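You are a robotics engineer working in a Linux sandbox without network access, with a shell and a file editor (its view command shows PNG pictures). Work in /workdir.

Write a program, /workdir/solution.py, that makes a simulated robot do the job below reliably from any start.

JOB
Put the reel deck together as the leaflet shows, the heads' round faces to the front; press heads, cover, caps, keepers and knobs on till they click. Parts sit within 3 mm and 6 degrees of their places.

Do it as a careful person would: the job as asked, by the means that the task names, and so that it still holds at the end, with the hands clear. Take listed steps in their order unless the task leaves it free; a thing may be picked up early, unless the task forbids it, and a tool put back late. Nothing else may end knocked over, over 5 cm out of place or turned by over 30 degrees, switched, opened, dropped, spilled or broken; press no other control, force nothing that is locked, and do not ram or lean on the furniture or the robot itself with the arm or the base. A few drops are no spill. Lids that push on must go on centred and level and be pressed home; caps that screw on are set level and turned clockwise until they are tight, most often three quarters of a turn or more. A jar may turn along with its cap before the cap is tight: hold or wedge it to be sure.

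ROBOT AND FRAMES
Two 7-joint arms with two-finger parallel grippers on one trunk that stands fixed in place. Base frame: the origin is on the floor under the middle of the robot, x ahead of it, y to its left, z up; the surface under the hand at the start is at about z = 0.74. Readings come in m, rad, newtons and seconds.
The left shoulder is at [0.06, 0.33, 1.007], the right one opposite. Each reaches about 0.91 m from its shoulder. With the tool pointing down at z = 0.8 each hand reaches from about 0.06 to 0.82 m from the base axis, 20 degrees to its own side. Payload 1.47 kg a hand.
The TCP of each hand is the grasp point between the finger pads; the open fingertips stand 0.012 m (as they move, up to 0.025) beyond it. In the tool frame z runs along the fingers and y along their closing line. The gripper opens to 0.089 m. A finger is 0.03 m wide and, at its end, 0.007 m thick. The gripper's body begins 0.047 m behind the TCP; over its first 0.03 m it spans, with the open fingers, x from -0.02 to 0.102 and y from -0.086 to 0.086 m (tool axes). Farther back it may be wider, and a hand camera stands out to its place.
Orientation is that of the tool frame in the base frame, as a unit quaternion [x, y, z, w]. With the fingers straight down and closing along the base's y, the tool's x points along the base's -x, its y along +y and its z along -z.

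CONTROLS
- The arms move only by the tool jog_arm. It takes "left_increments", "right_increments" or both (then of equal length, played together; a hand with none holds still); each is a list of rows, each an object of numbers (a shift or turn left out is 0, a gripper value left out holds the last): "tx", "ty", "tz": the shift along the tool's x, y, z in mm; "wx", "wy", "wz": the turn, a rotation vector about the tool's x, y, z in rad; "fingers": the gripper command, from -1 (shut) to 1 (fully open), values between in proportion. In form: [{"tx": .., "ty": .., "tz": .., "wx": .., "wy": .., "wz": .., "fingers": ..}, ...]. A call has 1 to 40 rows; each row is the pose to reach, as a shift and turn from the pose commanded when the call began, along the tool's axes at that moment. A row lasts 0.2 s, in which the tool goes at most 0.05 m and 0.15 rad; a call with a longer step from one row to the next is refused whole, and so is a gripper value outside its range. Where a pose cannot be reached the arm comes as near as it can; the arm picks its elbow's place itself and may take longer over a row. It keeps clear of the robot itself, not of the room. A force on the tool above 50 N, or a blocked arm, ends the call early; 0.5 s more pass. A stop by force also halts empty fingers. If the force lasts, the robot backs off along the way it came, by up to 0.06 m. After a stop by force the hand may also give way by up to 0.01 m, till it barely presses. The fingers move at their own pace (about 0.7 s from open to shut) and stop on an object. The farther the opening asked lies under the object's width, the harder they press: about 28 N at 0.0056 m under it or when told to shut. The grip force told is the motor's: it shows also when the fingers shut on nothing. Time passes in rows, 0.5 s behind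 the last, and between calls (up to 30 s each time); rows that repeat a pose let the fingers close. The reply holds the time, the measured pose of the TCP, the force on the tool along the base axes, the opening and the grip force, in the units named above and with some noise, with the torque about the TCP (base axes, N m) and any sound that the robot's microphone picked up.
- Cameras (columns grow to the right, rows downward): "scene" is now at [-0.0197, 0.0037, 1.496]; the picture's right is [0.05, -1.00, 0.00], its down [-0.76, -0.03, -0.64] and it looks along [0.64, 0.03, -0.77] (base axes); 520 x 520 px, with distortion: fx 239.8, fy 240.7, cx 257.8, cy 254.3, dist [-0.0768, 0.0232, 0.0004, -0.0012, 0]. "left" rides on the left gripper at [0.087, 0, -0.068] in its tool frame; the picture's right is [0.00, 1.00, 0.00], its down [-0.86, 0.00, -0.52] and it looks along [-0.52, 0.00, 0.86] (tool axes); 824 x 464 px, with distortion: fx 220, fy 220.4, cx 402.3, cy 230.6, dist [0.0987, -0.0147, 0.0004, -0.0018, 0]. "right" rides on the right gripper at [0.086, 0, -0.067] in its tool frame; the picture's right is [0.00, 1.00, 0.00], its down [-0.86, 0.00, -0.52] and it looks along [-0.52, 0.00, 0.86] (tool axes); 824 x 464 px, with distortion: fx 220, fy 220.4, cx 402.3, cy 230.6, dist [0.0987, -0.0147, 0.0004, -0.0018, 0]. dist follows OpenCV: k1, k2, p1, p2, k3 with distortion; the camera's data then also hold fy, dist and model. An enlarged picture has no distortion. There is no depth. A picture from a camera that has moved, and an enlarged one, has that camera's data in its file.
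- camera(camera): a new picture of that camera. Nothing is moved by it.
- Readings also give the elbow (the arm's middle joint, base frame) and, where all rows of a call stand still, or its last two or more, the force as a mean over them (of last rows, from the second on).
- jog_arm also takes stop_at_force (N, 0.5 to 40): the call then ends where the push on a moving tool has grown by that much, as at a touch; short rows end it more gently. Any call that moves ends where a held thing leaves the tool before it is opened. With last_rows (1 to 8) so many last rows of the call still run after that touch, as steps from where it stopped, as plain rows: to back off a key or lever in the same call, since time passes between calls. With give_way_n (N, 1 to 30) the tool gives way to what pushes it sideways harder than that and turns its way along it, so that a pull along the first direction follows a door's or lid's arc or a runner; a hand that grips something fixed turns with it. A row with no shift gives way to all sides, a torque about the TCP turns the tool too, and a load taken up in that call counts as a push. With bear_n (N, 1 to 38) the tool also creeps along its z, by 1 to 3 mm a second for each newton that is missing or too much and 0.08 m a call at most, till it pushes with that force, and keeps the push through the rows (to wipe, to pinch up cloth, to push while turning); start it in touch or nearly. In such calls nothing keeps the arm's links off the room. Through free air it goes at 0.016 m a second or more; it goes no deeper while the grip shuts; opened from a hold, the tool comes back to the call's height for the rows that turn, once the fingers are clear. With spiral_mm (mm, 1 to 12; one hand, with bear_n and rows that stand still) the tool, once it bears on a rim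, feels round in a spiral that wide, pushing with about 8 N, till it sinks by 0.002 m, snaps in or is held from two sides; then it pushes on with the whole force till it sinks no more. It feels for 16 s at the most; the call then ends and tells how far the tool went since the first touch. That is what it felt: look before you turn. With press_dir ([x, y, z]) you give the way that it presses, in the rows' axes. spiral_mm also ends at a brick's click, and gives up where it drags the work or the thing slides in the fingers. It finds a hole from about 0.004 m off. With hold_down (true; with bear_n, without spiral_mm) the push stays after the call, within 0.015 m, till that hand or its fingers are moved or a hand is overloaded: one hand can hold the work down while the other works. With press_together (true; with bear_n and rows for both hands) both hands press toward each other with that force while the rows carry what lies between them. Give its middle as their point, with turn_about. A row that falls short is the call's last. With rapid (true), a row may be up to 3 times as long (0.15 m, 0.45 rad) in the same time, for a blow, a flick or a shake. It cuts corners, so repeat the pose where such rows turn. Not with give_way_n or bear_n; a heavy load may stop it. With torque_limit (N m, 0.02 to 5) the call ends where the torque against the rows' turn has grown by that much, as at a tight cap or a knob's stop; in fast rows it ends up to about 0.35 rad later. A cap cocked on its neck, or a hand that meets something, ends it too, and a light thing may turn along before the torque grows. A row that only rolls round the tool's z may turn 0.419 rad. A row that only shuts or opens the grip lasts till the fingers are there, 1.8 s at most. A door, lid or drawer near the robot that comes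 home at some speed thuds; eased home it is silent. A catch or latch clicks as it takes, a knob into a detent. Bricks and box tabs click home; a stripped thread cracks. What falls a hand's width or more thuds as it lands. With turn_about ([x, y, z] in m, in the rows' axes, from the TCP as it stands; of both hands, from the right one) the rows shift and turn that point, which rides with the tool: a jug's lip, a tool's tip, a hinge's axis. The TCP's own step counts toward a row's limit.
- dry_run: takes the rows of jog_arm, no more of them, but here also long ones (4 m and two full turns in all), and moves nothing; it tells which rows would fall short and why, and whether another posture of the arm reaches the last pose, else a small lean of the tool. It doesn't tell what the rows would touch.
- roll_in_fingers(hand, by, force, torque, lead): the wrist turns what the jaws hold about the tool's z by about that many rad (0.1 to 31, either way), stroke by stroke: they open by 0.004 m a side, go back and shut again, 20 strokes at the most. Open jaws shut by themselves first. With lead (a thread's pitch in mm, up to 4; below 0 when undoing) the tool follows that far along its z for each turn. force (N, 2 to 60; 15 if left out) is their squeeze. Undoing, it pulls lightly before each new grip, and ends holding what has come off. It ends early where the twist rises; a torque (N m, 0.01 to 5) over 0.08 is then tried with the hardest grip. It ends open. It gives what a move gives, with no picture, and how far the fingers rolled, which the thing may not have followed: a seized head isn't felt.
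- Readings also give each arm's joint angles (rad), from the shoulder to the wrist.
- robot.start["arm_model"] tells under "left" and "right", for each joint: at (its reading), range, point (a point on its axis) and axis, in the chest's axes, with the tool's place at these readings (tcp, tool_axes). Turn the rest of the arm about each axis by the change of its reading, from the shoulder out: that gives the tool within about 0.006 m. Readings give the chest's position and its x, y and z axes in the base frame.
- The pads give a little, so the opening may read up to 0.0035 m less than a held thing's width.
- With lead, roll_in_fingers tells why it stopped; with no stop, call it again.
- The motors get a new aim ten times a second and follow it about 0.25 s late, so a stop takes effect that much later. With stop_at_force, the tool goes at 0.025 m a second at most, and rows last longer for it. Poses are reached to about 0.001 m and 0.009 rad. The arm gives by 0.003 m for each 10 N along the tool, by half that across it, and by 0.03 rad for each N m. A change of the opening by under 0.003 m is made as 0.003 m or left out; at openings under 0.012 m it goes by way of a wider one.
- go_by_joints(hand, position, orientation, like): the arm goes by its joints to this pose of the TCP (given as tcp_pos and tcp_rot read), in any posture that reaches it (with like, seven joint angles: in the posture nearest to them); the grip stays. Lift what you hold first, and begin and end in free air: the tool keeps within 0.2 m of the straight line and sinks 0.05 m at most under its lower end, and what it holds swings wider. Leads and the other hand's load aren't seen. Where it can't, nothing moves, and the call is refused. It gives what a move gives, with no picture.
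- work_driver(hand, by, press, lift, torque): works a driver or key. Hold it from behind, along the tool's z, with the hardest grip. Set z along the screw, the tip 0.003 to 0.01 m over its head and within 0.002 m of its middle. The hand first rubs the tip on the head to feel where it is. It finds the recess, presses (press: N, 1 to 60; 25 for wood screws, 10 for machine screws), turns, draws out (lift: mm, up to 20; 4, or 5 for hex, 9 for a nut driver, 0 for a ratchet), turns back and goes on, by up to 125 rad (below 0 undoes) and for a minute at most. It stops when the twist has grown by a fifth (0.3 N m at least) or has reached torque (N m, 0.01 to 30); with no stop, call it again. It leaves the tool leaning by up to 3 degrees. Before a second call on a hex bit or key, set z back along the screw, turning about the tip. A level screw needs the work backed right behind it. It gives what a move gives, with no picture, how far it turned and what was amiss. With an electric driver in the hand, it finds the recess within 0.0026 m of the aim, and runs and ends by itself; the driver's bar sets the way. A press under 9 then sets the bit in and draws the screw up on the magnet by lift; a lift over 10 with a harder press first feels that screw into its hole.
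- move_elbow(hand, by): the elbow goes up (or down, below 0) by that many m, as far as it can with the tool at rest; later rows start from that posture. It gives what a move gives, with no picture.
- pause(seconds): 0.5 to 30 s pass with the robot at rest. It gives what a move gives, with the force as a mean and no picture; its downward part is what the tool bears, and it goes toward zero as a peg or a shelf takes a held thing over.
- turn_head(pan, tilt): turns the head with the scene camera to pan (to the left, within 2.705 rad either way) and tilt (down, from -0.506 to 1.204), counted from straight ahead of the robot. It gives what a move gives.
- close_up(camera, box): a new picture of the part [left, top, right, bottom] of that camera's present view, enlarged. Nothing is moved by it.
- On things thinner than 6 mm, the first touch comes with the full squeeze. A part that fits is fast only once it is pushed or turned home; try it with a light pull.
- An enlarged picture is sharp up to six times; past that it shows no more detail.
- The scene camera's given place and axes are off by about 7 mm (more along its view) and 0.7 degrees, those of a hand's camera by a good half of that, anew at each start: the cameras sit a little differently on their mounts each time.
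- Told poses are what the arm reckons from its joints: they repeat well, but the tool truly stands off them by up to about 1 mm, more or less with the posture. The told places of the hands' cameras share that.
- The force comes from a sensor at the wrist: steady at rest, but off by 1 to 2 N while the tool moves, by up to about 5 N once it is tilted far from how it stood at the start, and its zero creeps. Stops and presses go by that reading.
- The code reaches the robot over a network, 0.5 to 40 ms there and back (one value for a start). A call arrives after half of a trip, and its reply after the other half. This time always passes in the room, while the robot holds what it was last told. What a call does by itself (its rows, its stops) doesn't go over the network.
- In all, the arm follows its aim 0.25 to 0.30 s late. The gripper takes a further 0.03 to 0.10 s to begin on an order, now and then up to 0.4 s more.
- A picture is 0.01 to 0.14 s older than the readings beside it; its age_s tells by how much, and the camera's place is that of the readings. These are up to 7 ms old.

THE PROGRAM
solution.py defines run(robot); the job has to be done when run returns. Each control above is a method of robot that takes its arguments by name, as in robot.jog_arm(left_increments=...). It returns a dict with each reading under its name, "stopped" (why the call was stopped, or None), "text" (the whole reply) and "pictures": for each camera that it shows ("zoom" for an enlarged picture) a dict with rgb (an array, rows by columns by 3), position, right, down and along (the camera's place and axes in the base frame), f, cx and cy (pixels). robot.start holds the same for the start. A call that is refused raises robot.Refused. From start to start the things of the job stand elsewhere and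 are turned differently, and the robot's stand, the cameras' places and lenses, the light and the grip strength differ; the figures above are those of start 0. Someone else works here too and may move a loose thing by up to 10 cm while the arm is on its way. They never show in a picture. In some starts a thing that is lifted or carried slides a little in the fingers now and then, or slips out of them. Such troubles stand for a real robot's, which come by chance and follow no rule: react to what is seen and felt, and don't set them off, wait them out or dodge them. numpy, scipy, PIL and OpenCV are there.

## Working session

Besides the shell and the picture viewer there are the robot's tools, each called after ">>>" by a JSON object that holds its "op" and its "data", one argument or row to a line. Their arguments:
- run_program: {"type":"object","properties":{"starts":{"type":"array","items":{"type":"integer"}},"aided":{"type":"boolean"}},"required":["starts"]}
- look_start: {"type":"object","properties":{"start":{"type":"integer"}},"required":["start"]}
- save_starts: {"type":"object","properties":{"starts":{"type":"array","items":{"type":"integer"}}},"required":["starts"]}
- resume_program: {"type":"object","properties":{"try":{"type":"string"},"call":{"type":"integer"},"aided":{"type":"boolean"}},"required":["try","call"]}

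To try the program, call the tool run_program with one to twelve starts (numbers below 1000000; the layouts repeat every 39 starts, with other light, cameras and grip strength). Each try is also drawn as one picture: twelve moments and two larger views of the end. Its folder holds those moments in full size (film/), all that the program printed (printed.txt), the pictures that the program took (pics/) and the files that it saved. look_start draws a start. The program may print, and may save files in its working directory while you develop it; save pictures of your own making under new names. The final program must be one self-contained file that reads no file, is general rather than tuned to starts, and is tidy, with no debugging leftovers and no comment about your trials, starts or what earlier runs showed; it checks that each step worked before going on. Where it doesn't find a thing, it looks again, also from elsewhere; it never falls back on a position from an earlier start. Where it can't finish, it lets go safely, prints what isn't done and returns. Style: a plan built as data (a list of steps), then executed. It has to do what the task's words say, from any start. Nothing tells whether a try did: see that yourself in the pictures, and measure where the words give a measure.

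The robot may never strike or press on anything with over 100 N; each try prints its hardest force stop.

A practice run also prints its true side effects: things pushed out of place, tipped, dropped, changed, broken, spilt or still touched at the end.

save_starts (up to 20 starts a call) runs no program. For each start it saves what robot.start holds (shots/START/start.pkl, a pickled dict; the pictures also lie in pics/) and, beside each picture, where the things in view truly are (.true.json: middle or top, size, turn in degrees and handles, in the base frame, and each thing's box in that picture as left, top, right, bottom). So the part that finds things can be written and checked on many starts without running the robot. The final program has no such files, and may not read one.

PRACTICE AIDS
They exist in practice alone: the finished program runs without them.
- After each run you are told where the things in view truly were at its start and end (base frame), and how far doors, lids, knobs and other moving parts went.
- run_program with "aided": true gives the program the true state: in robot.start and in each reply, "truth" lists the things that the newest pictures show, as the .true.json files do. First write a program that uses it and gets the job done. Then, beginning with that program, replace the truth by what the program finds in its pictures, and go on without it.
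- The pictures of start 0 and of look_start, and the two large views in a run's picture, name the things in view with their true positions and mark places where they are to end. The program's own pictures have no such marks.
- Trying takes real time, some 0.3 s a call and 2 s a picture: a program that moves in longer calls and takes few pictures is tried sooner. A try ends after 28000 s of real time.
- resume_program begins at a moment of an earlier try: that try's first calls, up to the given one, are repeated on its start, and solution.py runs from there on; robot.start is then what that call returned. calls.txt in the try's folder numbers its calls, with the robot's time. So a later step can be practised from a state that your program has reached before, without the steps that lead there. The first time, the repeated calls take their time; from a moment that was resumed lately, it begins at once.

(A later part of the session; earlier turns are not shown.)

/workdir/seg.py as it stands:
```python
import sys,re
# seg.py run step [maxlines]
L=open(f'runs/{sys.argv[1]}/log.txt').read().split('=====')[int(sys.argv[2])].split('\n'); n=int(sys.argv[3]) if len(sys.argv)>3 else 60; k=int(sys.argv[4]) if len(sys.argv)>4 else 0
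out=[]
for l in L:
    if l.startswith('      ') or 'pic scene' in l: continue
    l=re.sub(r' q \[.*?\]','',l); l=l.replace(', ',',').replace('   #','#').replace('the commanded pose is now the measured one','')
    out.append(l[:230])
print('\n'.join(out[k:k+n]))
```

```bash
cd /workdir; python dig.py runs/015_start0 runs/015_start4 runs/015_start23 runs/015_start9 runs/015_start13 | cut -c1-900
```

```text
## runs/015_start0
 S
erase hea: Pr[t-29>t59]stop ref Pr[t0>t0] L0.76 f6.74 L0.75 f7.7 L0.75 f9.84 f9.84 f9.84 f9.84 !!the right hand does not get to its place!! S !!the erase head is not where it was seen!! S Pr[t0>t0] Pr[t-20>t-20] !!the erase head is not where it was seen!! S Pr[t9>t10] !!the erase head is not properly between the fingers!! S Pr[t-20>t-20] Pr[t-9>t-10] !!the erase head is not properly between the fingers!! S Pr[t20>t20] !!the erase head is not properly between the fingers!!
## runs/015_start4
 S
erase hea: Pr[t49>t-39]stop ref ref Pr[t-30>t59]stop Pr[t10>t10]stop Pr[t10>t10]stop Pr[t-29>t59]stop ref Pr[t0>t0] Pr[t0>t0] Pr[t0>t0] !!the erase head is not seen clearly!! S Pr[t0>t0] Pr[t0>t0] Pr[t0>t0] !!the erase head is not seen clearly!! S Pr[t9>t9] L0.81 f7.77 L0.82 f7.88 L0.79 f8.27 f9.57 !!the right hand does not get to its place!!
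## runs/015_start23
 S
erase hea: Pr[t-29>t59]stop <thud> !!stopped in row 5 (right hand): the held thing left t!! S Pr[t-40>t50]stop !!the erase head is not properly between the fingers!! S Pr[t60>t-29]stop Pr[t60>t-29]stop !!the erase head is not properly between the fingers!! S Pr[t60>t-29]stop Pr[t60>t-29]stop !!the erase head is not properly between the fingers!! S Pr[t-40>t50]stop !!the erase head is not properly between the fingers!! S Pr[t-29>t59]stop !!the erase head is not where it was seen!! S Pr[t-37>t50]stop
## runs/015_start9
 S
erase hea: Pr[t-27>t59]stop Pr[t0>t0] L0.68 f11.79 L0.42 SLID f4.08 <snap>
record he: Pr[t-8>t-10]stop Pr[t-28>t59]stop Pr[t0>t0] L0.74 f6.02 L0.67 f8.47 L0.70 f9.38 f9.68 f7.98 f8.08 f5.88 <snap>
play head: Pr[t0>t0] L0.69 f7.42 L0.69 f6.52 L0.62 f9.4 f9.4 f7.9 f7.7 f5.6 <snap>
head cove: Pr[t2>t0] L0.67 f13.66 L0.73 f-0.31 <snap>
pinch rol: Pl[t0>t0] L0.75 f-0.3
guide rol: Pl[t0>t0] L0.71 f22.76 L0.69 f22.6 L0.69 f22.79 f22.49 f22.89 f22.79 f22.89 f22.69 L0.63 f22.71 f22.31 f22.01 f22.31 f22.61 f10.31 pr0.13/0
guide rol: Pl[t0>t0] L0.64 f-0.16
roller ca: Pl[t0>t0] L0.47 f0.51 <snap>
roller ca: Pl[t0>t0] L0.60 f7.86 L0.60 f8.19 L0.62 f8.4 f8.3 f8.2 f8.2 f8.1 f8.1 L0.59 f8.2 f8.2 f8.0 f8.1 f8.1 f8.3 f1.2 <snap>
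roller ca: Pl[t0>t0] L0.74 f0.63 <snap>
reel plat: Pl[t0>t0] L0.73 f47.49 L0.67 f1.1
reel plat: Pr[t0>t0] L0.79 f0.09
full reel: Pl[t0>t0] L0.77 f35.77 L0.73 f35.46 L0.63 f36.01 f36.01 f0.61
empty ree: Pr[t0>t0] L0.82 f-0.03
reel keep: Pl[t0>t0] L0.75 f11.27 L0.73 f12.18 L0.73 f12.09 f12.09 f1.19 <snap>
reel keep: Pr[t0>t0] L0.77 f0.16 <snap>
black kno: Pl[t0>t0] L0.78 f11.68 L0.78 f11.42 L0.77 f12.12 f11.92 f11.92 f11.72 f11.92 f11.82 L0.78 f11.71 f11.71 f11.91 f11.91 f11.81 f11.71 f11.61 f0.91 <snap>
black kno: Pl[t-15>t59]stop ref ref Pl[t0>t0] L0.73 f11.74 L0.70 f11.82 L0.72 f11.72 f11.62 f11.62 f11.82 f11.72 f11.62 L0.73 f11.87 f11.77 f11.77 f11.67 f11.97 f11.77 f11.77 f11.87 f11.77 f11.67 f11.87 !!the black knob does not go on!! S Pl[t0>t0] Pl[t0>t0] Pl[t0>t0] L0.65 f11.8 L0.77 f11.8 L0.79 f11.78 f11.68 f11.68 f11.58 f11.68 f11.58 L0.76 f11.71 f11.71 f11.51 f11.51 f11.41 f11.41 f11.51 f11.41 f11.51 f11.61 f11.41 !!the black knob does not go on!! S Pl[t10>t9] Pl[t0>t0] L0.76 f11.5 L0.78 f11.82 L0.76 f11.81 f11.71 f11.81 f11.71 f12.01 f11.71 L0.77 f11.95 f11.95 f11.85 f11.65 f11.95 f11.55 f11.75 f11.95 f11.85 f11.75 f11.85 !!the black knob does not go on!! S Pl[t0>t0] L0.66 f11.72 L0.64 f11.62 L0.64 f12.02 f12.22 f12.02 f12.12 f12.02 f12.12 L0.63 f11.69 f11.59 f11.69 f11.59 f11.59 f11.49 f11.39 f11.39 f11.29 f11.49 f11.39 !!the black knob does not go on!! S Pl[t20>t20] L0.60 f11.78
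## runs/015_start13
 S
erase hea: Pr[t-29>t59]stop Pr[t-38>t50]stop ref Pr[t49>t-39]stop ref ref Pr[t0>t0] L0.78 f6.89 L0.79 f7.82 L0.78 f7.84 f7.84 f7.94 f8.14 f5.74 <snap>
record he: Pr[t1>t0]stop Pr[t-28>t59]stop ref ref Pr[t0>t0] L0.64 f6.23 L0.62 f8.11 L0.63 f6.4 f7.9 f8.1 f5.7 <snap>
play head: Pr[t0>t0] L0.81 f4.5 <snap>
head cove: Pr[t0>t0] L0.79 f11.36 L0.85 f10.18 L0.88 f10.38 f10.28 f10.08 f-0.82 <snap> pr-1.57/0
pinch rol: Pl[t-8>t0]stop Pr[t0>t0] Pr[t0>t0] L0.73 f22.66 L0.72 f22.7 L0.76 f22.53 f22.43 f22.63 f22.73 f-0.17
guide rol: Pl[t3>t0]stop Pl[t0>t0] L0.65 f-0.5
guide rol: Pr[t0>t0] Pr[t0>t0] L0.64 f22.92 L0.63 f22.32 L0.62 f22.82 f22.72 f22.62 f22.72 f-0.08
roller ca: Pr[t0>t0] L0.64 f7.9 L0.66 f8.31 L0.68 f7.91 f8.01 f8.01 <snap> f0.11
roller ca: Pl[t2>t0]stop Pl[t0>t0] L0.60 f1.15 <snap>
roller ca: Pl[t19>t19] L0.68 <snap> f0.51
reel plat: Pl[t30>t29] L0.75 f-0.18
reel plat: Pr[t0>t0] L0.74 f0.16
full reel: Pl[t9>t9] L0.71 f0.22
empty ree: Pr[t0>t0] L0.79 f0.19
reel keep: Pl[t9>t9] L0.84 f1.2 <snap>
reel keep: Pr[t60>t-9]stop ref Pr[t55>t-9]stop Pr[t0>t0] L0.68 f11.31 L0.70 f1.21 <snap>
black kno: Pl[t0>t0] !!the black knob is not where it was seen!! S Pl[t10>t10] L0.72 f11.56 L0.71 f11.68 L0.72 f11.88 f11.88 f11.78 f0.78 <snap>
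black kno: Pl[t-17>t10]stop Pl[t20>t19] L0.53 f12.41 L0.54 f11.81 L0.52 L0.54 f11.72 f11.92 f11.62 f11.72 f11.72 f11.72 L0.52 L0.53 f11.94 f11.74 f11.74 f11.74 f11.64 f11.54 f11.54 f11.64 f11.84 f11.74 f11.74 !!the black knob does not go on!! S Pr[t0>t0] L0.70 f12.0 L0.71 f11.85 L0.71 f11.95 f11.45 f11.65 f11.75 f11.65 f11.55 L0.71 f11.69 f11.39 f11.39 f9.89 f10.19 f10.29 f10.49 f6.69 f6.89 f8.89 f9.79 !!the black knob does not go on!! S S Pr[t10>t10] L0.59 f11.52 L0.71 f11.21 L0.69 f10.69 f10.09 f10.39 f10.49 f10.49 f10.59 L0.45 f11.89 f11.89 f11.59 f10.89 f11.19 f11.39 f10.99 f8.39 f8.59 f12.69 f11.79 !!the black knob does not go on!! S S Pr[t10>t9] Pr[t0>t0] L0.62 f11.83 L0.60 f11.71 L0.59 f11.73 f8.13 f8.93 f9.03 f9.53 f9.13 L0.44 f11.35 f10.75 f10.45 f10.45 f11.05 f12.05 f12.15 f12.65 f12.15 f11.95 f11.05 !!the black knob does not go on!! S S Pr[t19>t19] Pr[t-10>t-10] L0.62 f9.94 L0
```

```bash
cd /workdir; python seg.py 015_start0 1 100; ls runs/015_start20 runs/015_start2; tail -5 runs/015_start20/log.txt; cat runs/015_start20/printed.txt
```

```text
 erase head (-57,36,0.7) cpu 112
#43 125.9 jog r  [572.7,15.4,960.8] F [0.2,0.2,-0.5] w25.6 
#44 128.6 go_ r  [566.4,-430.2,846.4] F [0.2,1.0,-0.1] w25.6 
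#45 129.6 jog r  [566.5,-429.3,845.8] F [0.4,0.6,-0.2] w25.6 
#46 pic right
guesses 0.88/87 0.87/87 0.87/87 0.87/87 0.87/87 0.78/88
#47 134.6 go_ r  [536.2,-391.5,850.7] F [0.1,0.1,-0.4] w25.6 
#48 138.4 jog r  [536.3,-391.7,850.7] F [0.1,0.1,-0.3] w25.6 
#49 pic right
study 0.83 88.33 [534.86,-383.13,758.71] [-2.52,-0.09,0.52] [0.83,0.67,0.67] TRUE[-0.9,-0.9,-0.7] t90
plan right (532,-365,782 y97 t-29) -> (410,28,771 y-60 t59) hold [24.24,-0.0,31.99] lift 0.00 cost 4.60 False
#50 155.3 jog r  [533.0,-366.2,813.9] F [0.3,-0.3,-0.1] w25.6 
#51 156.8 jog r  [532.7,-365.5,813.7] F [0.2,-0.2,-0.5] w25.6 
#52 pic right
hover 0.82 90.86 [0.08,-0.36,-0.29] [0.0,-0.0,-0.5]
#53 158.3 jog r  [532.8,-365.4,799.5] F [0.4,0.0,-0.4] w25.6 
#54 160.4 jog r stop_a=5 [533.0,-365.4,782.2] F [0.4,-0.2,-0.4] w25.6 
at grasp [0.17,0.22,-0.04]
#55 161.5 jog r  [533.0,-365.3,782.3] F [0.4,-0.1,-0.2] w20.0 
#56 162.7 jog r  [533.0,-365.5,799.1] F [0.3,-0.4,-0.6] w20.0 
#57 164.3 jog r  [532.3,-365.9,895.2] F [0.4,-0.4,-1.0] w20.0 
   REFUSED go_by_joints go_by_joints was refused: it found no way there; nothing moved
#59 168.0 go_ r  [524.1,-162.9,890.6] F [0.3,-0.5,-0.4] w20.0 
#60 171.0 go_ r  [411.0,28.4,895.1] F [0.2,-0.7,-0.5] w20.0 
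#61 172.5 jog r  [410.8,28.2,790.1] F [0.2,-0.3,-0.3] w20.0 
#62 175.4 jog r stop_a=3 [411.1,28.7,771.8] F [0.3,-0.4,0.2] w20.0 
set down [0.25,0.16,-0.5]
#63 177.1 jog r  [411.2,28.7,771.8] F [0.5,-0.8,-0.2] w26.5 
#64 178.2 jog r  [411.2,27.9,811.2] F [0.5,-0.9,-0.2] w26.5 
#65 179.6 jog r  [411.0,28.2,827.3] F [0.5,-0.8,-0.1] w26.5 
#66 181.2 go_ r  [394.1,54.5,841.1] F [0.3,-0.5,-0.4] w26.5 
#67 182.1 jog r  [394.4,54.3,840.9] F [0.2,-0.3,-0.1] w26.5 
#68 pic right
guesses 0.94/1 0.94/1 0.89/1 0.89/1 0.83/1 0.83/1
study 0.94 1.92 [422.38,7.51,751.99] [-0.82,-0.14,-1.49] [0.94,0.0,0.02] TRUE[-0.4,-0.5,2.0] t0
plan right (422,7,775 y30 t0) -> (533,51,831 y-90 t0) hold [0.0,-0.0,35.49] lift 0.00 cost 0.59 True
#69 185.4 jog r  [394.4,54.3,840.9] F [0.1,-0.2,-0.4] w26.5 
#70 189.1 go_ r  [422.6,7.1,825.8] F [0.3,0.0,-0.4] w26.5 
#71 190.3 jog r  [421.8,7.7,811.3] F [-0.1,0.0,-0.5] w26.5 
#72 191.3 jog r  [422.0,7.7,811.5] F [0.0,0.1,-0.1] w26.5 
#73 pic right
hover 0.83 1.11 [-0.49,-0.07,-0.34] [0.0,0.0,-1.5]
#74 193.1 jog r  [421.7,6.8,796.3] F [0.2,0.1,-0.3] w26.5 
#75 195.5 jog r stop_a=5 [421.9,7.2,775.5] F [0.0,0.1,-0.2] w26.5 
at grasp [0.01,-0.24,0.01]
#76 198.9 jog r  [421.9,7.2,775.6] F [0.0,0.2,-0.4] w18.0 
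#77 200.1 jog r  [421.9,7.2,796.3] F [-0.3,-0.2,-0.6] w18.0 
#78 201.6 jog r  [421.4,6.8,870.5] F [-0.5,-0.1,-0.6] w18.0 
#79 204.7 go_ r  [533.7,51.8,871.0] F [0.1,-0.1,-0.7] w18.0 
#80 205.8 jog r  [533.0,51.7,850.6] F [0.1,0.0,-0.5] w18.0 
#81 207.5 jog r  [533.2,51.7,851.4] F [-0.2,0.4,-0.7] w18.0 
#82 208.5 jog r  [533.2,51.7,851.4] F [-0.1,-0.2,-0.8] w18.0 
#83 pic right
load 0.76[1.1,1.0,0.0]0 0.59[0.7,-0.0,0.6]0 0.60[-2.4,0.7,3.8]0 0.36[-4.3,0.1,5.5]6 0.38[-7.0,0.2,6.0]-11  TRUE[1.4,-1.5,0.7] t1
seat [-0.88,0.72,-0.03] 0.76
#84 210.0 jog r  [533.3,54.3,845.2] F [-0.2,0.3,-0.2] w18.0 
#85 212.3 jog r stop_a=4 [534.1,53.7,838.2] F [0.7,0.6,0.3] w18.0 stopped in row 8 (right hand): the force on the tool changed by as much as was asked; the commanded pose now lies on the row's lin
#86 214.1 jog r bear_n=9 give_w=2 [534.1,53.4,838.0] F [-1.6,-1.2,8.4] w18.0 
foot [0.41,-0.44,6.74]
#87 215.0 jog r  [534.0,53.3,838.0] F [1.9,1.9,1.1] w18.0 
#88 216.1 jog r  [532.3,53.6,849.7] F [-0.1,-0.2,-0.3] w18.0 
#89 217.0 jog r  [532.3,53.7,849.8] F [0.1,0.1,-0.7] w18.0 
#90 pic right
load 0.75[1.0,0.1,0.0]0 0.63[0.7,0.1,0.5]0 0.54[-5.2,-0.3,6.4]-2 0.53[-3.2,-0.3,6.7]5 0.44[-6.9,-0.4,7.1]-11  TRUE[1.4,0.0,-1.4] t1
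seat [0.16,0.02,-0.01] 0.79
#91 219.1 jog r  [533.2,54.8,843.8] F [-0.1,0.0,-0.8] w18.0 
#92 221.1 jog r stop_a=4 [534.1,54.6,839.1] F [2.9,0.5,-0.2] w18.0 stopped in row 6 (right hand): the force on the tool changed by as much as was asked; the commanded pose now lies on the row's lin
#93 222.8 jog r bear_n=9 give_w=2 [534.1,53.9,837.9] F [0.6,-1.2,7.5] w18.0 
#94 224.2 jog r stop_a=4 [534.1,53.8,837.9] F [3.1,0.7,0.4] w18.0 stopped in row 4 (right hand): the force on the tool changed by as much as was asked; the commanded pose now lies on the row's lin
#95 225.9 jog r bear_n=9 give_w=2 [534.1,53.7,837.7] F [-0.8,-1.8,9.1] w18.0 
foot [0.15,-1.24,7.7]
#96 226.9 jog r  [534.1,53.7,837.7] F [2.1,0.8,2.7] w18.0 
#97 227.8 jog r  [532.4,54.9,848.0] F [-0.1,0.0,-0.6] w18.0 
#98 228.8 jog r  [532.9,54.8,848.4] F [0.1,0.0,-0.8] w18.0 
#99 pic right
load 0.75[0.2,-0.0,0.0]0 0.62[0.1,-0.0,0.1]0 0.45[-6.4,-0.1,6.7]-5 0.63[-4.0,-0.4,4.9]0 0.53[-3.9,-0.4,6.8]6  TRUE[0.8,-0.1,-1.2] t1
seat [-0.11,0.08,-0.03] 0.79
#100 231.4 jog r  [534.3,55.0,842.6] F [-0.2,-0.2,-0.8] w18.0 
#101 232.6 jog r  [535.3,55.0,843.3] F [0.0,-0.1,-0.8] w18.0 
#102 234.4 jog r stop_a=4 [535.3,55.2,839.5] F [0.1,-0.1,0.2] w18.0 stopped in row 6 (right hand): the force on the tool changed by as much as was asked; the commanded pose now lies on the row's lin
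#103 236.2 jog r bear_n=9 give_w=2 [535.7,55.6,839.5] F [-0.6,-1.2,7.4] w18.0 
foot [1.85,0.3,9.84]
#104 237.1 jog r  [534.8,55.1,839.5] F [1.1,0.2,2.2] w18.0 
#105 238.2 jog r  [534.4,55.2,839.6] F [0.8,-0.3,1.9] w18.0 
#106 239.3 jog r  [533.6,57.3,839.7] F [-0.2,-0.4,0.2] w18.0 
#107 240.4 jog r  [535.1,56.2,840.6] F [0.1,-0.1,-0.6] w18.0 
#108 241.9 jog r stop_a=4 [535.4,56.5,839.5] F [0.1,-0.3,0.1] w18.0 stopped in row 4 (right hand): the force on the tool changed by as much as was asked; the commanded pose now lies on the row's lin
#109 244.3 jog r bear_n=9 give_w=2 [535.9,56.7,839.5] F [-1.1,-1.9,8.5] w18.0 
foot [2.05,1.4,9.84]
#110 245.2 jog r  [535.6,56.5,839.5] F [1.2,0.4,2.5] w18.0 
#111 246.3 jog r  [532.7,55.6,839.7] F [1.3,-0.1,2.3] w18.0 
#112 247.4 jog r  [532.0,55.5,839.7] F [0.6,-0.4,2.5] w18.0 
#113 248.6 jog r  [532.8,57.1,839.5] F [0.0,-0.6,0.0] w18.0 
#114 250.1 jog r stop_a=4 [533.0,57.2,839.5] F [0.3,-0.3,-0.1] w18.0 stopped in row 4 (right hand): the force on the tool changed by as much as was asked; the commanded pose now lies on the row's lin
#115 251.8 jog r bear_n=9 give_w=2 [533.9,58.1,839.5] F [-2.1,-2.0,9.4] w18.0 
foot [0.05,2.8,9.84]
#116 252.9 jog r  [533.7,58.0,839.5] F [1.3,0.4,2.9] w18.0 
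#117 254.0 jog r  [531.8,54.6,839.6] F [0.2,0.7,1.4] w18.0 
#118 255.2 jog r  [531.8,54.3,839.6] F [0.3,-0.3,0.2] w18.0 
#119 256.8 jog r  [532.6,55.2,840.2] F [0.4,-0.2,-0.7] w18.0 
runs/015_start2:
log.txt
pics
printed.txt
solution.py

runs/015_start20:
calls.txt
film
film.png
log.txt
pics
printed.txt
solution.py
   #40 47.5 go_ r  [635.2, -5.2, 959.8] F [0.2, -0.2, 0.1] w88.8 q [0.5, 0.7, -0.0, 1.0, 0.0, 1.4, -2.4] 
   #41 48.3 jog r  [635.1, -5.2, 959.9] F [0.2, -0.1, 0.1] w88.8 q [0.5, 0.7, -0.0, 1.0, 0.0, 1.4, -2.4] 
   #42 pic right
cal right [-2.86, 0.66, -3.83, -0.46, 0.13, -0.32, -0.74, 0.5, 0.0, -0.01, 0.04, 0.48] 0.47
scene [2.39, -2.67, 8.52, -0.21, -0.18, -0.48] 0.49
```

```bash
cd /workdir; grep -n -E "^   #(85|86|87|88|102|103|104|105) " runs/015_start0/log.txt | cut -c1-420; python seg.py 015_start9 17 90 10
```

```text
121:   #85 212.3 jog r stop_a=4 [534.1, 53.7, 838.2] F [0.7, 0.6, 0.3] w18.0 q [0.7, 0.6, -0.0, 1.6, 0.0, 1.0, 2.2] stopped in row 8 (right hand): the force on the tool changed by as much as was asked; the commanded pose now lies on the row's lin
122:   #86 214.1 jog r bear_n=9 give_w=2 [534.1, 53.4, 838.0] F [-1.6, -1.2, 8.4] w18.0 q [0.7, 0.6, -0.0, 1.6, 0.0, 0.9, 2.2] 
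124:   #87 215.0 jog r  [534.0, 53.3, 838.0] F [1.9, 1.9, 1.1] w18.0 q [0.7, 0.6, -0.0, 1.6, 0.0, 0.9, 2.2] 
125:   #88 216.1 jog r  [532.3, 53.6, 849.7] F [-0.1, -0.2, -0.3] w18.0 q [0.7, 0.6, -0.0, 1.6, 0.0, 1.0, 2.2] 
144:   #102 234.4 jog r stop_a=4 [535.3, 55.2, 839.5] F [0.1, -0.1, 0.2] w18.0 q [0.7, 0.6, -0.0, 1.6, 0.0, 1.0, 2.2] stopped in row 6 (right hand): the force on the tool changed by as much as was asked; the commanded pose now lies on the row's lin
145:   #103 236.2 jog r bear_n=9 give_w=2 [535.7, 55.6, 839.5] F [-0.6, -1.2, 7.4] w18.0 q [0.7, 0.6, -0.0, 1.6, 0.0, 1.0, 2.2] 
147:   #104 237.1 jog r  [534.8, 55.1, 839.5] F [1.1, 0.2, 2.2] w18.0 q [0.7, 0.6, -0.0, 1.6, 0.0, 1.0, 2.2] 
148:   #105 238.2 jog r  [534.4, 55.2, 839.6] F [0.8, -0.3, 1.9] w18.0 q [0.7, 0.6, -0.0, 1.6, 0.0, 1.0, 2.2] 
#871 1397.8 jog l  [550.8,320.3,811.1] F [-0.2,-0.7,0.6] w28.5 
#872 1398.7 jog l  [550.9,320.4,811.1] F [-0.1,-0.5,0.6] w28.5 
#873 pic left
hover 0.84 1.66 [-0.04,0.22,0.07] [0.0,-0.0,0.65]
#874 1400.3 jog l  [551.7,320.5,796.0] F [0.1,-0.4,0.6] w28.5 
#875 1402.6 jog l stop_a=5 [550.7,320.4,775.8] F [-0.1,-0.5,0.6] w28.5 
at grasp [-0.41,0.46,-0.14]
#876 1403.8 jog l  [550.7,320.4,775.9] F [0.0,-0.3,0.7] w22.7 
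#877 1404.9 jog l  [551.0,320.4,795.4] F [-0.1,-0.5,0.5] w22.7 
#878 1406.6 jog l  [551.1,320.5,871.2] F [0.3,-0.5,0.7] w22.7 
#879 1407.9 go_ l  [511.4,132.5,870.8] F [-0.6,-0.5,0.9] w22.5 
#880 1409.0 jog l  [511.5,133.0,849.1] F [-0.2,-0.3,0.6] w22.5 
#881 1410.0 jog l  [511.6,132.9,849.4] F [-0.2,-0.4,0.6] w22.5 
#882 1411.1 jog l  [511.6,132.9,849.3] F [-0.2,-0.4,0.6] w22.5 
#883 pic left
load 0.78[-1.4,-0.3,-0.0]0 0.64[-0.4,-0.3,-0.9]0 0.58[-6.2,-0.0,4.5]-1 0.56[-5.3,0.1,3.5]5 0.54[-6.0,-0.0,3.0]-5  TRUE[-0.5,-0.6,0.3] t0
seat [-0.46,0.78,0.02] 0.48
#884 1412.8 jog l  [512.1,133.0,842.9] F [0.1,-0.6,0.4] w22.5 
#885 1415.0 jog l stop_a=4 [512.5,132.5,836.7] F [0.4,-0.6,1.1] w22.5 stopped in row 7 (left hand): the force on the tool changed by as much as was asked; the commanded pose now lies on the row's line
#886 1416.8 jog l bear_n=9 give_w=2 [513.2,132.5,836.8] F [-1.2,-0.4,7.7] w22.5 
foot [0.64,0.0,11.68]
#887 1417.8 jog l  [511.5,133.7,836.9] F [0.3,-0.9,1.1] w22.5 
#888 1418.8 jog l  [512.3,132.5,847.9] F [-0.3,-0.6,0.3] w22.5 
#889 1419.7 jog l  [513.2,132.2,848.2] F [-0.1,-0.7,0.4] w22.5 
#890 pic left
load 0.78[0.1,0.0,-0.0]0 0.65[0.7,0.0,-0.5]0 0.51[-6.3,0.0,5.6]4 0.53[-6.9,-0.0,6.8]-1 0.56[-3.1,0.0,1.9]-5  TRUE[-0.3,-0.9,0.5] t0
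seat [0.24,-0.0,-0.01] 0.55
#891 1421.3 jog l  [512.2,132.0,842.3] F [0.2,-0.6,0.4] w22.5 
#892 1423.5 jog l stop_a=4 [512.7,131.9,836.6] F [0.1,-0.5,0.7] w22.5 stopped in row 7 (left hand): the force on the tool changed by as much as was asked; the commanded pose now lies on the row's line
#893 1425.3 jog l bear_n=9 give_w=2 [513.5,131.5,836.4] F [-0.5,-0.5,8.7] w22.5 
foot [0.88,-1.04,11.42]
#894 1426.2 jog l  [512.3,132.2,836.7] F [0.7,-1.1,3.3] w22.5 
#895 1427.2 jog l  [512.4,133.5,847.5] F [0.1,-0.4,0.3] w22.5 
#896 1428.7 jog l  [512.5,132.3,847.4] F [0.1,-0.4,0.5] w22.5 
#897 pic left
load 0.77[0.5,-0.0,-0.0]0 0.66[0.7,-0.0,-0.3]0 0.56[-4.4,-0.3,4.5]5 0.53[-7.5,0.1,7.0]0 0.56[-2.9,0.0,2.0]-5  TRUE[-0.3,-0.0,-0.1] t1
seat [0.15,-0.02,-0.0] 0.54
#898 1430.4 jog l  [513.0,132.4,841.3] F [-0.1,-0.5,0.5] w22.5 
#899 1431.6 jog l  [513.8,132.5,842.2] F [0.0,-0.3,0.6] w22.5 
#900 1433.8 jog l stop_a=4 [514.4,132.4,836.7] F [0.3,-0.3,0.5] w22.5 stopped in row 7 (left hand): the force on the tool changed by as much as was asked; the commanded pose now lies on the row's line
#901 1435.6 jog l bear_n=9 give_w=2 [514.7,132.2,836.7] F [-1.9,0.1,9.2] w22.5 
foot [2.48,-0.45,12.12]
#902 1436.5 jog l  [514.2,132.8,836.7] F [0.8,-1.2,2.9] w22.5 
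#903 1437.7 jog l  [512.1,133.5,838.7] F [0.0,-0.4,0.6] w22.5 
#904 1438.8 jog l  [513.3,134.5,838.5] F [0.0,-0.5,0.6] w22.5 
#905 1439.9 jog l  [513.2,133.5,839.5] F [0.1,-0.6,0.6] w22.5 
#906 1441.6 jog l stop_a=4 [512.9,133.2,836.7] F [0.1,-0.4,0.8] w22.5 stopped in row 5 (left hand): the force on the tool changed by as much as was asked; the commanded pose now lies on the row's line
#907 1443.4 jog l bear_n=9 give_w=2 [513.7,133.2,836.5] F [0.0,-0.3,8.0] w22.5 
foot [1.48,0.55,11.92]
#908 1444.3 jog l  [512.3,133.6,836.5] F [-0.1,-0.5,3.2] w22.5 
#909 1445.5 jog l  [511.5,133.6,838.4] F [0.3,-0.5,0.3] w22.5 
#910 1446.6 jog l  [511.4,133.8,839.8] F [0.2,-0.4,0.5] w22.5 
#911 1448.3 jog l stop_a=4 [511.6,133.6,836.6] F [-0.3,-0.4,1.4] w22.5 stopped in row 5 (left hand): the force on the tool changed by as much as was asked; the commanded pose now lies on the row's line
#912 1450.0 jog l bear_n=9 give_w=2 [512.7,133.2,836.5] F [-1.3,-0.2,7.4] w22.5 
foot [0.48,0.55,11.92]
#913 1450.9 jog l  [511.9,133.8,836.6] F [0.5,-1.0,2.4] w22.5 
#914 1452.1 jog l  [509.5,133.0,838.5] F [0.2,-0.6,0.6] w22.5 
#915 1453.2 jog l  [511.7,132.2,839.4] F [0.2,-0.1,0.4] w22.5 
#916 1454.8 jog l stop_a=4 [512.0,132.3,836.4] F [0.0,-0.4,0.9] w22.5 stopped in row 5 (left hand): the force on the tool changed by as much as was asked; the commanded pose now lies on the row's line
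#917 1456.5 jog l bear_n=9 give_w=2 [512.6,131.9,836.3] F [-2.1,-0.1,9.1] w22.5 
foot [0.38,-0.75,11.72]
#918 1457.6 jog l  [512.1,132.3,836.3] F [0.7,-1.0,2.7] w22.5 
#919 1458.7 jog l  [510.9,131.8,837.9] F [0.0,-0.2,0.7] w22.5 
#920 1459.8 jog l  [511.8,130.7,839.2] F [0.1,-0.3,0.2] w22.5 
#921 1461.5 jog l stop_a=4 [512.0,130.9,836.4] F [0.3,-0.4,0.3] w22.5 stopped in row 5 (left hand): the force on the tool changed by as much as was asked; the commanded pose now lies on the row's line
#922 1463.2 jog l bear_n=9 give_w=2 [512.6,130.5,836.5] F [-1.9,0.1,8.8] w22.5 
foot [0.38,-2.15,11.92]
#923 1464.2 jog l  [512.6,130.5,836.5] F [0.6,-1.3,3.1] w22.5 
#924 1465.3 jog l  [511.8,132.5,837.4] F [0.0,-0.6,0.2] w22.5 
#925 1466.4 jog l  [512.8,131.5,839.6] F [0.1,-0.6,0.3] w22.5 
#926 1468.3 jog l stop_a=4 [513.5,131.0,836.4] F [0.1,-0.3,0.8] w22.5 stopped in row 6 (left hand): the force on the tool changed by as much as was asked; the commanded pose now lies on the row's line
#927 1470.0 jog l bear_n=9 give_w=2 [513.6,131.0,836.4] F [-1.9,0.2,8.9] w22.5 
foot [1.38,-1.65,11.82]
#928 1471.0 jog l  [512.0,131.9,836.6] F [0.2,-0.6,3.1] w22.5 
#929 1471.9 jog l  [511.5,132.7,847.8] F [-0.3,-0.2,0.4] w22.5 
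#930 1472.9 jog l  [511.7,132.7,848.1] F [0.1,-0.4,0.3] w22.5 
#931 pic left
load 0.78[-0.1,0.0,-0.0]0 0.65[0.2,-0.0,-0.5]0 0.57[-5.9,-0.1,5.9]0 0.56[-5.4,-0.3,4.6]4 0.54[-6.7,0.0,5.0]-6  TRUE[-0.4,-0.1,0.3] t1
seat [-0.57,-0.09,0.01] 0.55
#932 1474.5 jog l  [511.7,132.9,841.8] F [0.3,-0.7,0.6] w22.5 
#933 1476.4 jog l stop_a=4 [511.8,132.5,836.6] F [0.2,-0.3,0.7] w22.5 stopped in row 6 (left hand): the force on the tool changed by as much as was asked; the commanded pose now lies on the row's line
#934 1478.2 jog l bear_n=9 give_w=2 [512.4,132.1,836.4] F [-2.1,0.1,9.4] w22.5 
foot [0.68,-0.41,11.71]
#935 1479.1 jog l  [511.9,132.8,836.4] F [1.1,-1.0,2.4] w22.5 
#936 1480.3 jog l  [513.4,132.9,838.2] F [0.4,-0.5,-0.1] w22.5 
#937 1481.5 jog l  [514.6,131.9,840.8] F [0.2,-0.5,0.4] w22.5 
#938 1482.6 jog l  [514.2,132.8,839.2] F [0.4,-0.4,0.5] w22.5 
#939 1484.4 jog l stop_a=4 [514.5,132.6,836.4] F [0.3,-0.2,0.4] w22.5 stopped in row 5 (left hand): the force on the tool changed by as much as was asked; the commanded pose now lies on the row's line
#940 1486.1 jog l bear_n=9 give_w=2 [514.6,132.5,836.4] F [0.3,-0.2,8.0] w22.5 
foot [2.88,-0.01,11.71]
```

```bash
cd /workdir; head -c 1500 runs/015_start0/calls.txt; echo; grep -E "^ *(85|86|87|88)[ .:]" runs/015_start0/calls.txt | cut -c1-700
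```

```text
1 3.0 s go_by_joints
2 6.3 s go_by_joints
3 6.3 s close_up
4 8.1 s close_up
5 8.1 s close_up
6 8.1 s close_up
7 8.1 s close_up
8 8.2 s close_up
9 8.2 s close_up
10 8.2 s close_up
11 8.2 s close_up
12 14.1 s go_by_joints
13 14.8 s jog_arm
14 14.8 s close_up
15 16.4 s go_by_joints
16 17.2 s jog_arm
17 17.2 s close_up
18 19.9 s go_by_joints
19 20.6 s jog_arm
20 20.8 s close_up
21 25.6 s go_by_joints
22 27.1 s jog_arm
23 27.3 s close_up
24 30.7 s go_by_joints
25 32.1 s jog_arm
26 32.4 s close_up
27 39.0 s go_by_joints
28 43.8 s go_by_joints
29 44.8 s jog_arm
30 45.5 s close_up
31 47.9 s go_by_joints
32 48.9 s jog_arm
33 49.1 s close_up
34 52.6 s go_by_joints
35 54.2 s jog_arm
36 54.5 s close_up
37 58.0 s go_by_joints
38 59.5 s jog_arm
39 59.7 s close_up
40 62.9 s go_by_joints
41 93.6 s jog_arm
42 94.6 s close_up
43 125.9 s jog_arm
44 128.6 s go_by_joints
45 129.6 s jog_arm
46 129.8 s close_up
47 134.6 s go_by_joints
48 138.4 s jog_arm
49 138.6 s close_up
50 155.3 s jog_arm
51 156.8 s jog_arm
52 157.0 s close_up
53 158.3 s jog_arm
54 160.4 s jog_arm
55 161.5 s jog_arm
56 162.7 s jog_arm
57 164.3 s jog_arm
58 168.0 s go_by_joints
59 171.0 s go_by_joints
60 172.5 s jog_arm
61 175.4 s jog_arm
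62 177.1 s jog_arm
63 178.2 s jog_arm
64 179.6 s jog_arm
65 181.2 s go_by_joints
66 182.1 s jog_arm
67 182.3 s close_up
68 185.4 s jog_arm
69 189.1 s go_by_joints
70 190.3 s jog_arm
71 191.3 s jog_arm
72 191.5 s close_up
73 193.1 s jog_arm
74 195.5 s jog_arm
75 198.9 s jog_arm
76 200.1 s jog_arm
85 214.1 s jog_arm
86 215.0 s jog_arm
87 216.1 s jog_arm
88 217.0 s jog_arm
```

```bash
cd /workdir; python seg.py 015_start9 18 400 | grep -E "^(load|seat|foot|plan|SET|study|hover|set down|guess)" | cut -c1-200 | head -75
```

```text
guesses 0.69/86 0.68/86 0.65/87 0.64/87 0.61/179 0.61/179
study 0.71 85.05 [483.8,465.25,751.34] [-3.75,0.29,-1.14] [] TRUE[-0.8,-0.2,-0.3] t86
plan left (484,478,770 y87 t-15) -> (461,291,777 y30 t59) hold [-16.85,0.0,24.34] lift 0.00 cost 5.63 False
hover 0.77 85.33 [-0.16,0.02,-1.79] [-0.22,1.37,0.76]
set down [0.49,-0.34,1.24]
guesses 0.90/1 0.90/1 0.68/26 0.68/26 0.62/27 0.61/28
study 0.90 0.90 [473.22,296.88,758.8] [-1.29,-1.23,-2.79] [] TRUE[-1.2,0.1,-0.8] t0
plan left (473,296,775 y-114 t0) -> (505,-116,825 y58 t0) hold [0.0,0.0,26.94] lift 0.00 cost 0.74 True
hover 0.78 0.32 [-0.04,-0.02,1.15] [-0.0,0.0,0.67]
load 0.73[-0.9,-0.3,-0.0]0 0.59[-0.0,-0.3,-0.7]0 0.49[-7.3,-0.1,5.7]4 0.43[-5.6,-0.0,6.4]12 0.60[-2.8,0.1,2.1]0  TRUE[-0.3,0.8,0.5] t0
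seat [0.07,0.19,-0.0] 0.08
foot [1.47,-1.24,11.74]
load 0.70[0.1,0.0,-0.0]0 0.58[0.6,-0.0,-0.5]0 0.50[-4.2,-0.3,3.8]4 0.49[-6.2,-0.1,4.9]0 0.41[-5.6,-0.0,7.5]11  TRUE[0.5,-0.1,0.5] t1
seat [0.02,0.13,-0.0] 0.06
foot [0.85,-1.39,11.82]
load 0.72[-0.0,-0.0,-0.0]0 0.60[0.6,-0.0,-0.5]0 0.48[-6.4,0.0,5.7]4 0.51[-6.2,-0.1,4.8]0 0.51[-0.3,-0.0,0.3]11  TRUE[-0.2,0.8,0.3] t1
seat [0.1,0.07,-0.0] 0.07
foot [2.85,-1.06,11.72]
foot [1.85,-0.16,11.62]
foot [0.15,-0.26,11.62]
foot [-0.55,-0.76,11.82]
foot [0.25,-1.56,11.72]
foot [1.05,-1.16,11.62]
load 0.73[0.1,-0.0,-0.0]0 0.60[0.6,-0.0,-0.5]0 0.47[-7.4,-0.0,6.9]4 0.50[-7.2,-0.0,5.7]0 0.47[-3.2,-0.1,3.6]12  TRUE[0.1,0.6,-0.3] t1
seat [-0.03,0.18,-0.0] 0.07
foot [1.04,-0.98,11.87]
foot [3.54,-1.38,11.77]
foot [2.94,0.52,11.77]
foot [1.14,1.52,11.67]
foot [0.34,1.42,11.97]
foot [-0.86,0.72,11.77]
foot [-1.46,-0.28,11.77]
foot [-0.86,-2.28,11.87]
foot [0.74,-3.18,11.77]
foot [1.64,-3.28,11.67]
foot [3.04,-2.18,11.87]
SETBACK the black knob does not go on
set down [0.31,-0.36,0.18]
guesses 0.71/1 0.71/1 0.46/179 0.44/25 0.43/25 0.42/28
study 0.71 1.76 [474.57,297.59,758.6] [-2.52,0.65,0.1] [] TRUE[-1.6,-1.6,-0.6] t0
plan left (474,297,775 y-65 t0) -> (505,-116,825 y58 t0) hold [0.0,0.0,26.94] lift 0.00 cost 1.77 True
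hover 0.46 3.35 [-0.35,-0.04,0.73] [-0.0,-0.0,0.72]
guesses 0.74/3 0.74/3 0.49/24 0.49/26 0.48/29 0.48/29
study 0.75 3.96 [472.0,297.63,758.28] [-2.57,0.05,-0.22] [] TRUE[1.0,-1.6,-0.3] t0
plan left (472,297,775 y47 t0) -> (505,-116,825 y58 t0) hold [0.0,0.0,26.94] lift 0.00 cost 1.82 True
hover 0.45 4.29 [0.6,-0.53,1.29] [0.0,0.0,1.43]
guesses 0.66/3 0.66/3 0.35/28 0.35/29 0.33/29 0.31/27
study 0.67 3.56 [472.55,294.39,759.37] [0.54,-3.24,0.87] [] TRUE[0.5,1.6,-1.4] t0
plan left (464,295,775 y-8 t0) -> (499,-122,825 y43 t0) hold [-8.0,0.0,26.94] lift 0.00 cost 1.84 True
hover 0.64 4.76 [0.27,0.49,1.86] [0.0,0.0,-0.92]
load 0.65[-1.3,-0.2,-0.0]0 0.56[-0.7,-0.2,-1.1]0 0.60[-4.3,0.2,1.8]5 0.60[-5.0,0.2,2.2]0 0.53[-1.8,-0.0,-0.7]-5  TRUE[0.2,0.9,0.5] t0
seat [0.14,-0.02,-0.0] 0.25
foot [0.8,-0.86,11.8]
load 0.77[-0.8,0.8,-0.0]0 0.60[-0.4,0.1,-0.5]0 0.60[-3.8,0.3,2.3]0 0.60[-3.9,0.4,2.6]5 0.49[-6.5,0.2,4.5]10  TRUE[0.5,2.1,0.8] t0
seat [0.02,0.0,-0.0] 0.19
foot [1.0,-0.42,11.8]
load 0.79[-0.0,0.0,-0.0]0 0.64[0.6,0.1,-1.1]0 0.59[-3.1,-0.3,2.6]4 0.59[-3.8,-0.2,2.8]0 0.63[-1.0,0.1,0.1]-3  TRUE[0.7,2.1,0.4] t1
seat [-0.16,0.02,0.0] 0.20
foot [2.12,-0.39,11.78]
foot [1.82,0.31,11.68]
foot [-0.38,0.61,11.68]
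foot [-0.08,-0.89,11.58]
foot [0.92,-2.19,11.68]
foot [1.32,-1.19,11.58]
load 0.76[0.2,-0.0,0.0]0 0.63[0.7,0.0,-1.0]-1 0.52[-3.9,0.2,5.3]6 0.63[-1.4,0.1,2.0]0 0.58[-1.8,-0.0,1.0]-4  TRUE[0.5,2.2,0.1] t2
seat [-0.11,0.01,0.0] 0.17
foot [0.55,-0.56,11.71]
foot [2.95,-0.26,11.71]
foot [2.85,0.44,11.51]
foot [1.45,0.94,11.51]
foot [0.55,1.74,11.41]
foot [-1.05,1.44,11.41]
foot [-1.25,-0.86,11.51]
foot [-1.15,-1.86,11.41]
foot [0.45,-3.16,11.51]
```

```bash
cd /workdir; python pp.py 015_start9 18 load 0.6 0,1,2,3; cat runs/015_start9/printed.txt | head; ls runs/015_start9
```

```text
0 1079_zoom.png; 1 1086_zoom.png; 2 1094_zoom.png; 3 1129_zoom.png; Stopped: the black knob does not go on. Not mounted: black knob.
calls.txt
film
film.png
log.txt
pics
printed.txt
solution.py
```

View /workdir/v/a.png

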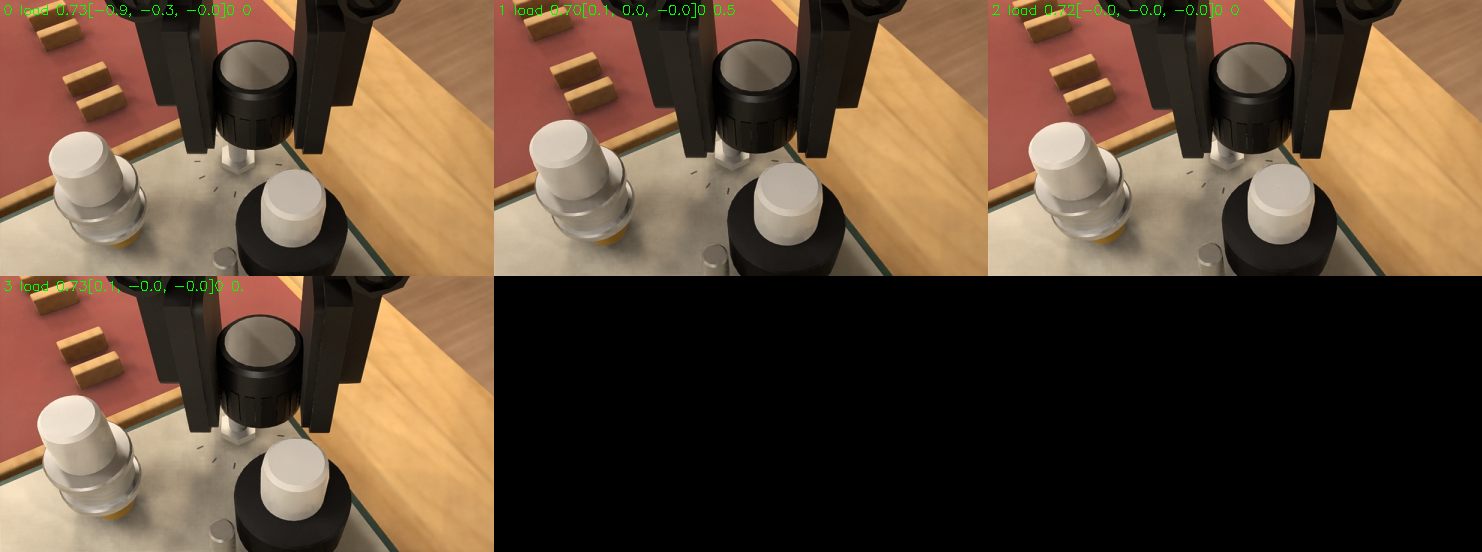

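```bash
cd /workdir; python seg.py 015_start0 1 400 100 | grep -vE "^#[0-9]+ [0-9.]+ (go_|pic)|pic right" | cut -c1-170 | head -90
```

```text
#120 258.4 jog r stop_a=4 [533.0,55.7,839.5] F [0.3,-0.3,-0.1] w18.0 stopped in row 4 (right hand): the force on the tool changed by as much as was asked; the commanded p
#121 260.1 jog r bear_n=9 give_w=2 [533.5,56.0,839.5] F [-1.4,-1.4,8.1] w18.0 
foot [-0.35,0.7,9.84]
#122 261.0 jog r  [533.4,56.0,839.5] F [1.2,0.8,2.6] w18.0 
#123 262.1 jog r  [534.1,53.1,839.6] F [3.0,-0.4,1.4] w18.0 
#124 263.2 jog r  [533.8,53.2,839.9] F [4.5,-1.2,-0.2] w18.0 
#125 264.4 jog r  [530.6,55.9,839.5] F [0.1,-0.3,-0.7] w18.0 
SETBACK the right hand does not get to its place
#126 265.4 jog r  [530.1,55.0,860.0] F [0.1,-0.1,-0.9] w18.0 
#127 266.8 jog r  [531.1,56.0,883.7] F [0.0,-0.3,-0.9] w18.0 
#129 271.7 jog r  [419.1,7.2,792.6] F [0.2,0.1,-0.9] w18.0 
#130 274.7 jog r stop_a=3 [419.0,7.1,775.4] F [0.5,-0.1,0.0] w18.0 stopped in row 11 (right hand): the force on the tool changed by as much as was asked; the commanded po
set down [-0.03,-0.16,1.36]
#131 275.9 jog r  [418.9,7.0,775.4] F [0.3,-0.3,-0.3] w25.9 
#132 277.1 jog r  [419.0,7.1,814.9] F [0.0,-0.3,-0.8] w25.9 
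survey [590.46,15.86,795.0,-0.01,-0.0,-0.01] 
#142 313.5 jog l  [300.1,550.0,1050.0] F [-0.4,0.4,0.2] w25.6 
#144 319.0 jog l  [598.1,202.9,856.1] F [-0.5,0.4,-0.5] w25.6 
#145 pic left
guesses 0.48/2 0.45/0 0.44/2 0.40/2 0.39/1 0.38/1
#146 323.0 jog l  [648.4,202.9,861.1] F [0.0,0.2,0.4] w25.6 
#147 324.0 jog l  [648.4,203.0,860.9] F [-0.1,0.7,0.6] w25.6 
#148 pic left
study 0.47 4.74 [653.24,201.27,762.9] [2.7,-0.66,-0.09] [0.47,0.02,0.06] TRUE[-234.2,-195.3,-8.9] t0
SETBACK the erase head is not where it was seen
survey [590.46,15.86,795.0,-0.01,-0.0,-0.01] 
#158 361.4 jog r  [300.2,-550.0,1050.1] F [0.1,-0.4,-0.9] w25.9 
#160 365.2 jog r  [621.7,-203.2,850.7] F [-0.4,-0.6,-0.5] w25.9 
guesses 0.58/1 0.55/1 0.54/0 0.52/1 0.50/0 0.50/1
study 0.60 1.77 [680.25,-206.79,763.0] [3.6,-5.46,0.01] [0.6,0.0,0.04] TRUE[-261.3,212.8,-9.0] t0
plan right (680,-206,788 y89 t0) -> (533,51,835 y89 t0) hold [-0.0,0.0,39.99] lift 0.00 cost 2.90 True
#162 368.3 jog r  [621.7,-203.3,850.6] F [-0.3,-0.2,-0.9] w25.9 
#164 372.4 jog r  [680.4,-207.2,819.9] F [0.2,-0.4,-0.9] w25.9 
#165 373.3 jog r  [680.4,-207.2,819.9] F [0.2,-0.1,-0.7] w25.9 
hover 0.14 1.13 [0.17,0.03,0.24] [0.0,0.0,-0.29]
#167 375.3 jog r  [681.2,-259.6,850.8] F [0.0,0.6,-0.8] w25.9 
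#168 376.2 jog r  [681.8,-261.3,850.9] F [-0.2,-0.1,-0.6] w25.9 
guesses 0.58/1 0.53/0 0.52/0 0.50/0 0.49/1 0.48/0
study 0.57 2.00 [681.25,-206.97,763.01] [1.0,-0.18,0.01] [0.57,0.0,0.04] TRUE[-262.3,213.0,-9.0] t0
plan right (679,-205,792 y-45 t-20) -> (533,49,839 y89 t-20) hold [-0.0,-2.3,43.83] lift 0.00 cost 3.88 True
#170 380.0 jog r  [682.2,-262.1,929.5] F [0.0,0.0,-0.7] w25.9 
#172 386.1 jog r  [679.4,-205.9,823.4] F [0.4,-0.3,-0.8] w25.9 
#173 387.0 jog r  [679.3,-205.6,824.0] F [0.4,-0.1,-0.8] w25.9 
hover 0.12 1.31 [0.34,0.02,1.53] [-0.0,-0.0,0.72]
#175 388.8 jog r  [679.5,-205.4,838.2] F [0.2,0.1,-0.7] w25.9 
#177 391.4 jog r  [641.1,-169.5,850.5] F [0.0,-0.6,-0.6] w25.9 
guesses 0.50/1 0.48/0 0.45/0 0.46/1 0.44/2 0.43/0
study 0.48 1.17 [682.47,-205.83,763.09] [1.21,1.14,0.08] [0.48,0.0,0.02] TRUE[-263.5,211.8,-9.1] t0
SETBACK the erase head is not where it was seen
survey [590.46,15.86,795.0,-0.01,-0.0,-0.01] 
#188 429.0 jog r  [300.2,-549.7,1049.9] F [0.4,-0.3,-1.2] w25.9 
#190 432.8 jog r  [613.4,-230.9,851.2] F [-0.4,-0.8,-0.8] w25.9 
guesses 0.54/1 0.54/2 0.53/1 0.53/1 0.53/1 0.50/0
study 0.62 2.54 [671.06,-226.63,763.14] [2.33,2.68,0.15] [0.62,0.0,0.04] TRUE[-252.1,232.6,-9.1] t0
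plan right (671,-226,790 y-109 t9) -> (533,52,837 y-90 t10) hold [0.0,0.14,41.83] lift 0.00 cost 5.04 True
#192 436.8 jog r  [613.4,-230.9,851.2] F [-0.3,-0.7,-0.8] w25.9 
#194 441.0 jog r  [670.7,-226.4,822.4] F [0.5,-0.7,-1.0] w25.9 
#195 441.9 jog r  [671.0,-226.4,822.4] F [0.2,-0.6,-1.0] w25.9 
hover 0.55 5.74 [-1.25,-0.22,0.6] [-0.0,-0.0,1.27]
#197 443.5 jog r  [670.1,-226.7,807.6] F [0.1,-0.6,-0.9] w25.9 
#198 445.7 jog r stop_a=5 [669.9,-226.7,791.2] F [0.2,-0.6,-1.4] w25.9 
at grasp [0.05,0.01,-0.36]
#199 447.1 jog r  [669.9,-226.7,791.4] F [0.2,-0.6,-1.3] w0.0 
SETBACK the erase head is not properly between the fingers
#200 448.3 jog r  [669.9,-226.7,791.4] F [0.2,-0.4,-1.4] w25.9 
#201 449.5 jog r  [669.8,-226.8,831.1] F [0.2,-0.6,-1.7] w25.9 
survey [590.46,15.86,795.0,-0.01,-0.0,-0.01] 
#211 487.5 jog r  [300.2,-549.9,1050.1] F [0.1,-0.8,-1.2] w25.9 
#213 491.2 jog r  [620.7,-232.0,850.5] F [-0.5,-0.7,-1.2] w25.9 
guesses 0.59/3 0.52/0 0.51/4 0.51/2 0.46/2 0.46/2
study 0.52 4.02 [678.57,-235.4,763.13] [3.05,-4.92,0.14] [0.52,0.0,0.03] TRUE[-259.6,241.4,-9.1] t0
plan right (678,-234,791 y118 t-20) -> (533,52,838 y89 t-20) hold [-0.0,0.52,42.81] lift 0.00 cost 4.37 True
#215 495.1 jog r  [620.7,-232.0,850.5] F [-0.1,-0.5,-1.2] w25.9 
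#217 499.2 jog r  [678.3,-235.4,823.8] F [0.4,-0.5,-1.5] w25.9 
#218 500.1 jog r  [678.2,-235.4,823.9] F [0.2,-0.7,-1.5] w25.9 
hover 0.16 2.80 [-0.32,0.34,-0.07] [0.0,0.0,90.25]
#220 502.2 jog r  [678.3,-234.8,839.7] F [-0.1,-0.8,-1.2] w25.9 
#222 505.1 jog r  [694.5,-288.3,850.8] F [-0.3,-0.1,-1.0] w25.9 
guesses 0.59/3 0.59/3 0.58/3 0.49/1 0.49/1 0.46/1
study 0.60 3.60 [685.08,-237.86,763.46] [6.5,-2.46,0.33] [0.6,0.0,0.03] TRUE[-266.1,243.9,-9.5] t0
plan right (681,-240,790 y-147 t-9) -> (533,55,836 y89 t-10) hold [-0.0,4.08,41.13] lift 0.00 cost 4.31 True
#224 508.9 jog r  [694.5,-288.3,850.7] F [-0.1,-0.1,-1.3] w25.9 
#226 518.7 jog r  [681.6,-239.9,822.6] F [-0.1,-0.6,-1.1] w25.9 
#227 519.6 jog r  [681.5,-240.0,822.7] F [-0.1,-0.6,-1.0] w25.9 
hover 0.42 4.18 [0.66,-0.12,-1.57] [-0.0,-0.0,3.12]
#229 521.1 jog r  [681.8,-240.1,807.3] F [-0.3,-0.5,-1.4] w25.9 
#230 523.3 jog r stop_a=5 [682.2,-240.0,789.5] F [0.0,-0.7,-1.1] w25.9 
at grasp [-0.22,0.34,-0.63]
#231 524.4 jog r  [682.2,-240.1,789.6] F [0.0,-0.6,-0.9] w0.0 
SETBACK the erase head is not properly between the fingers
```

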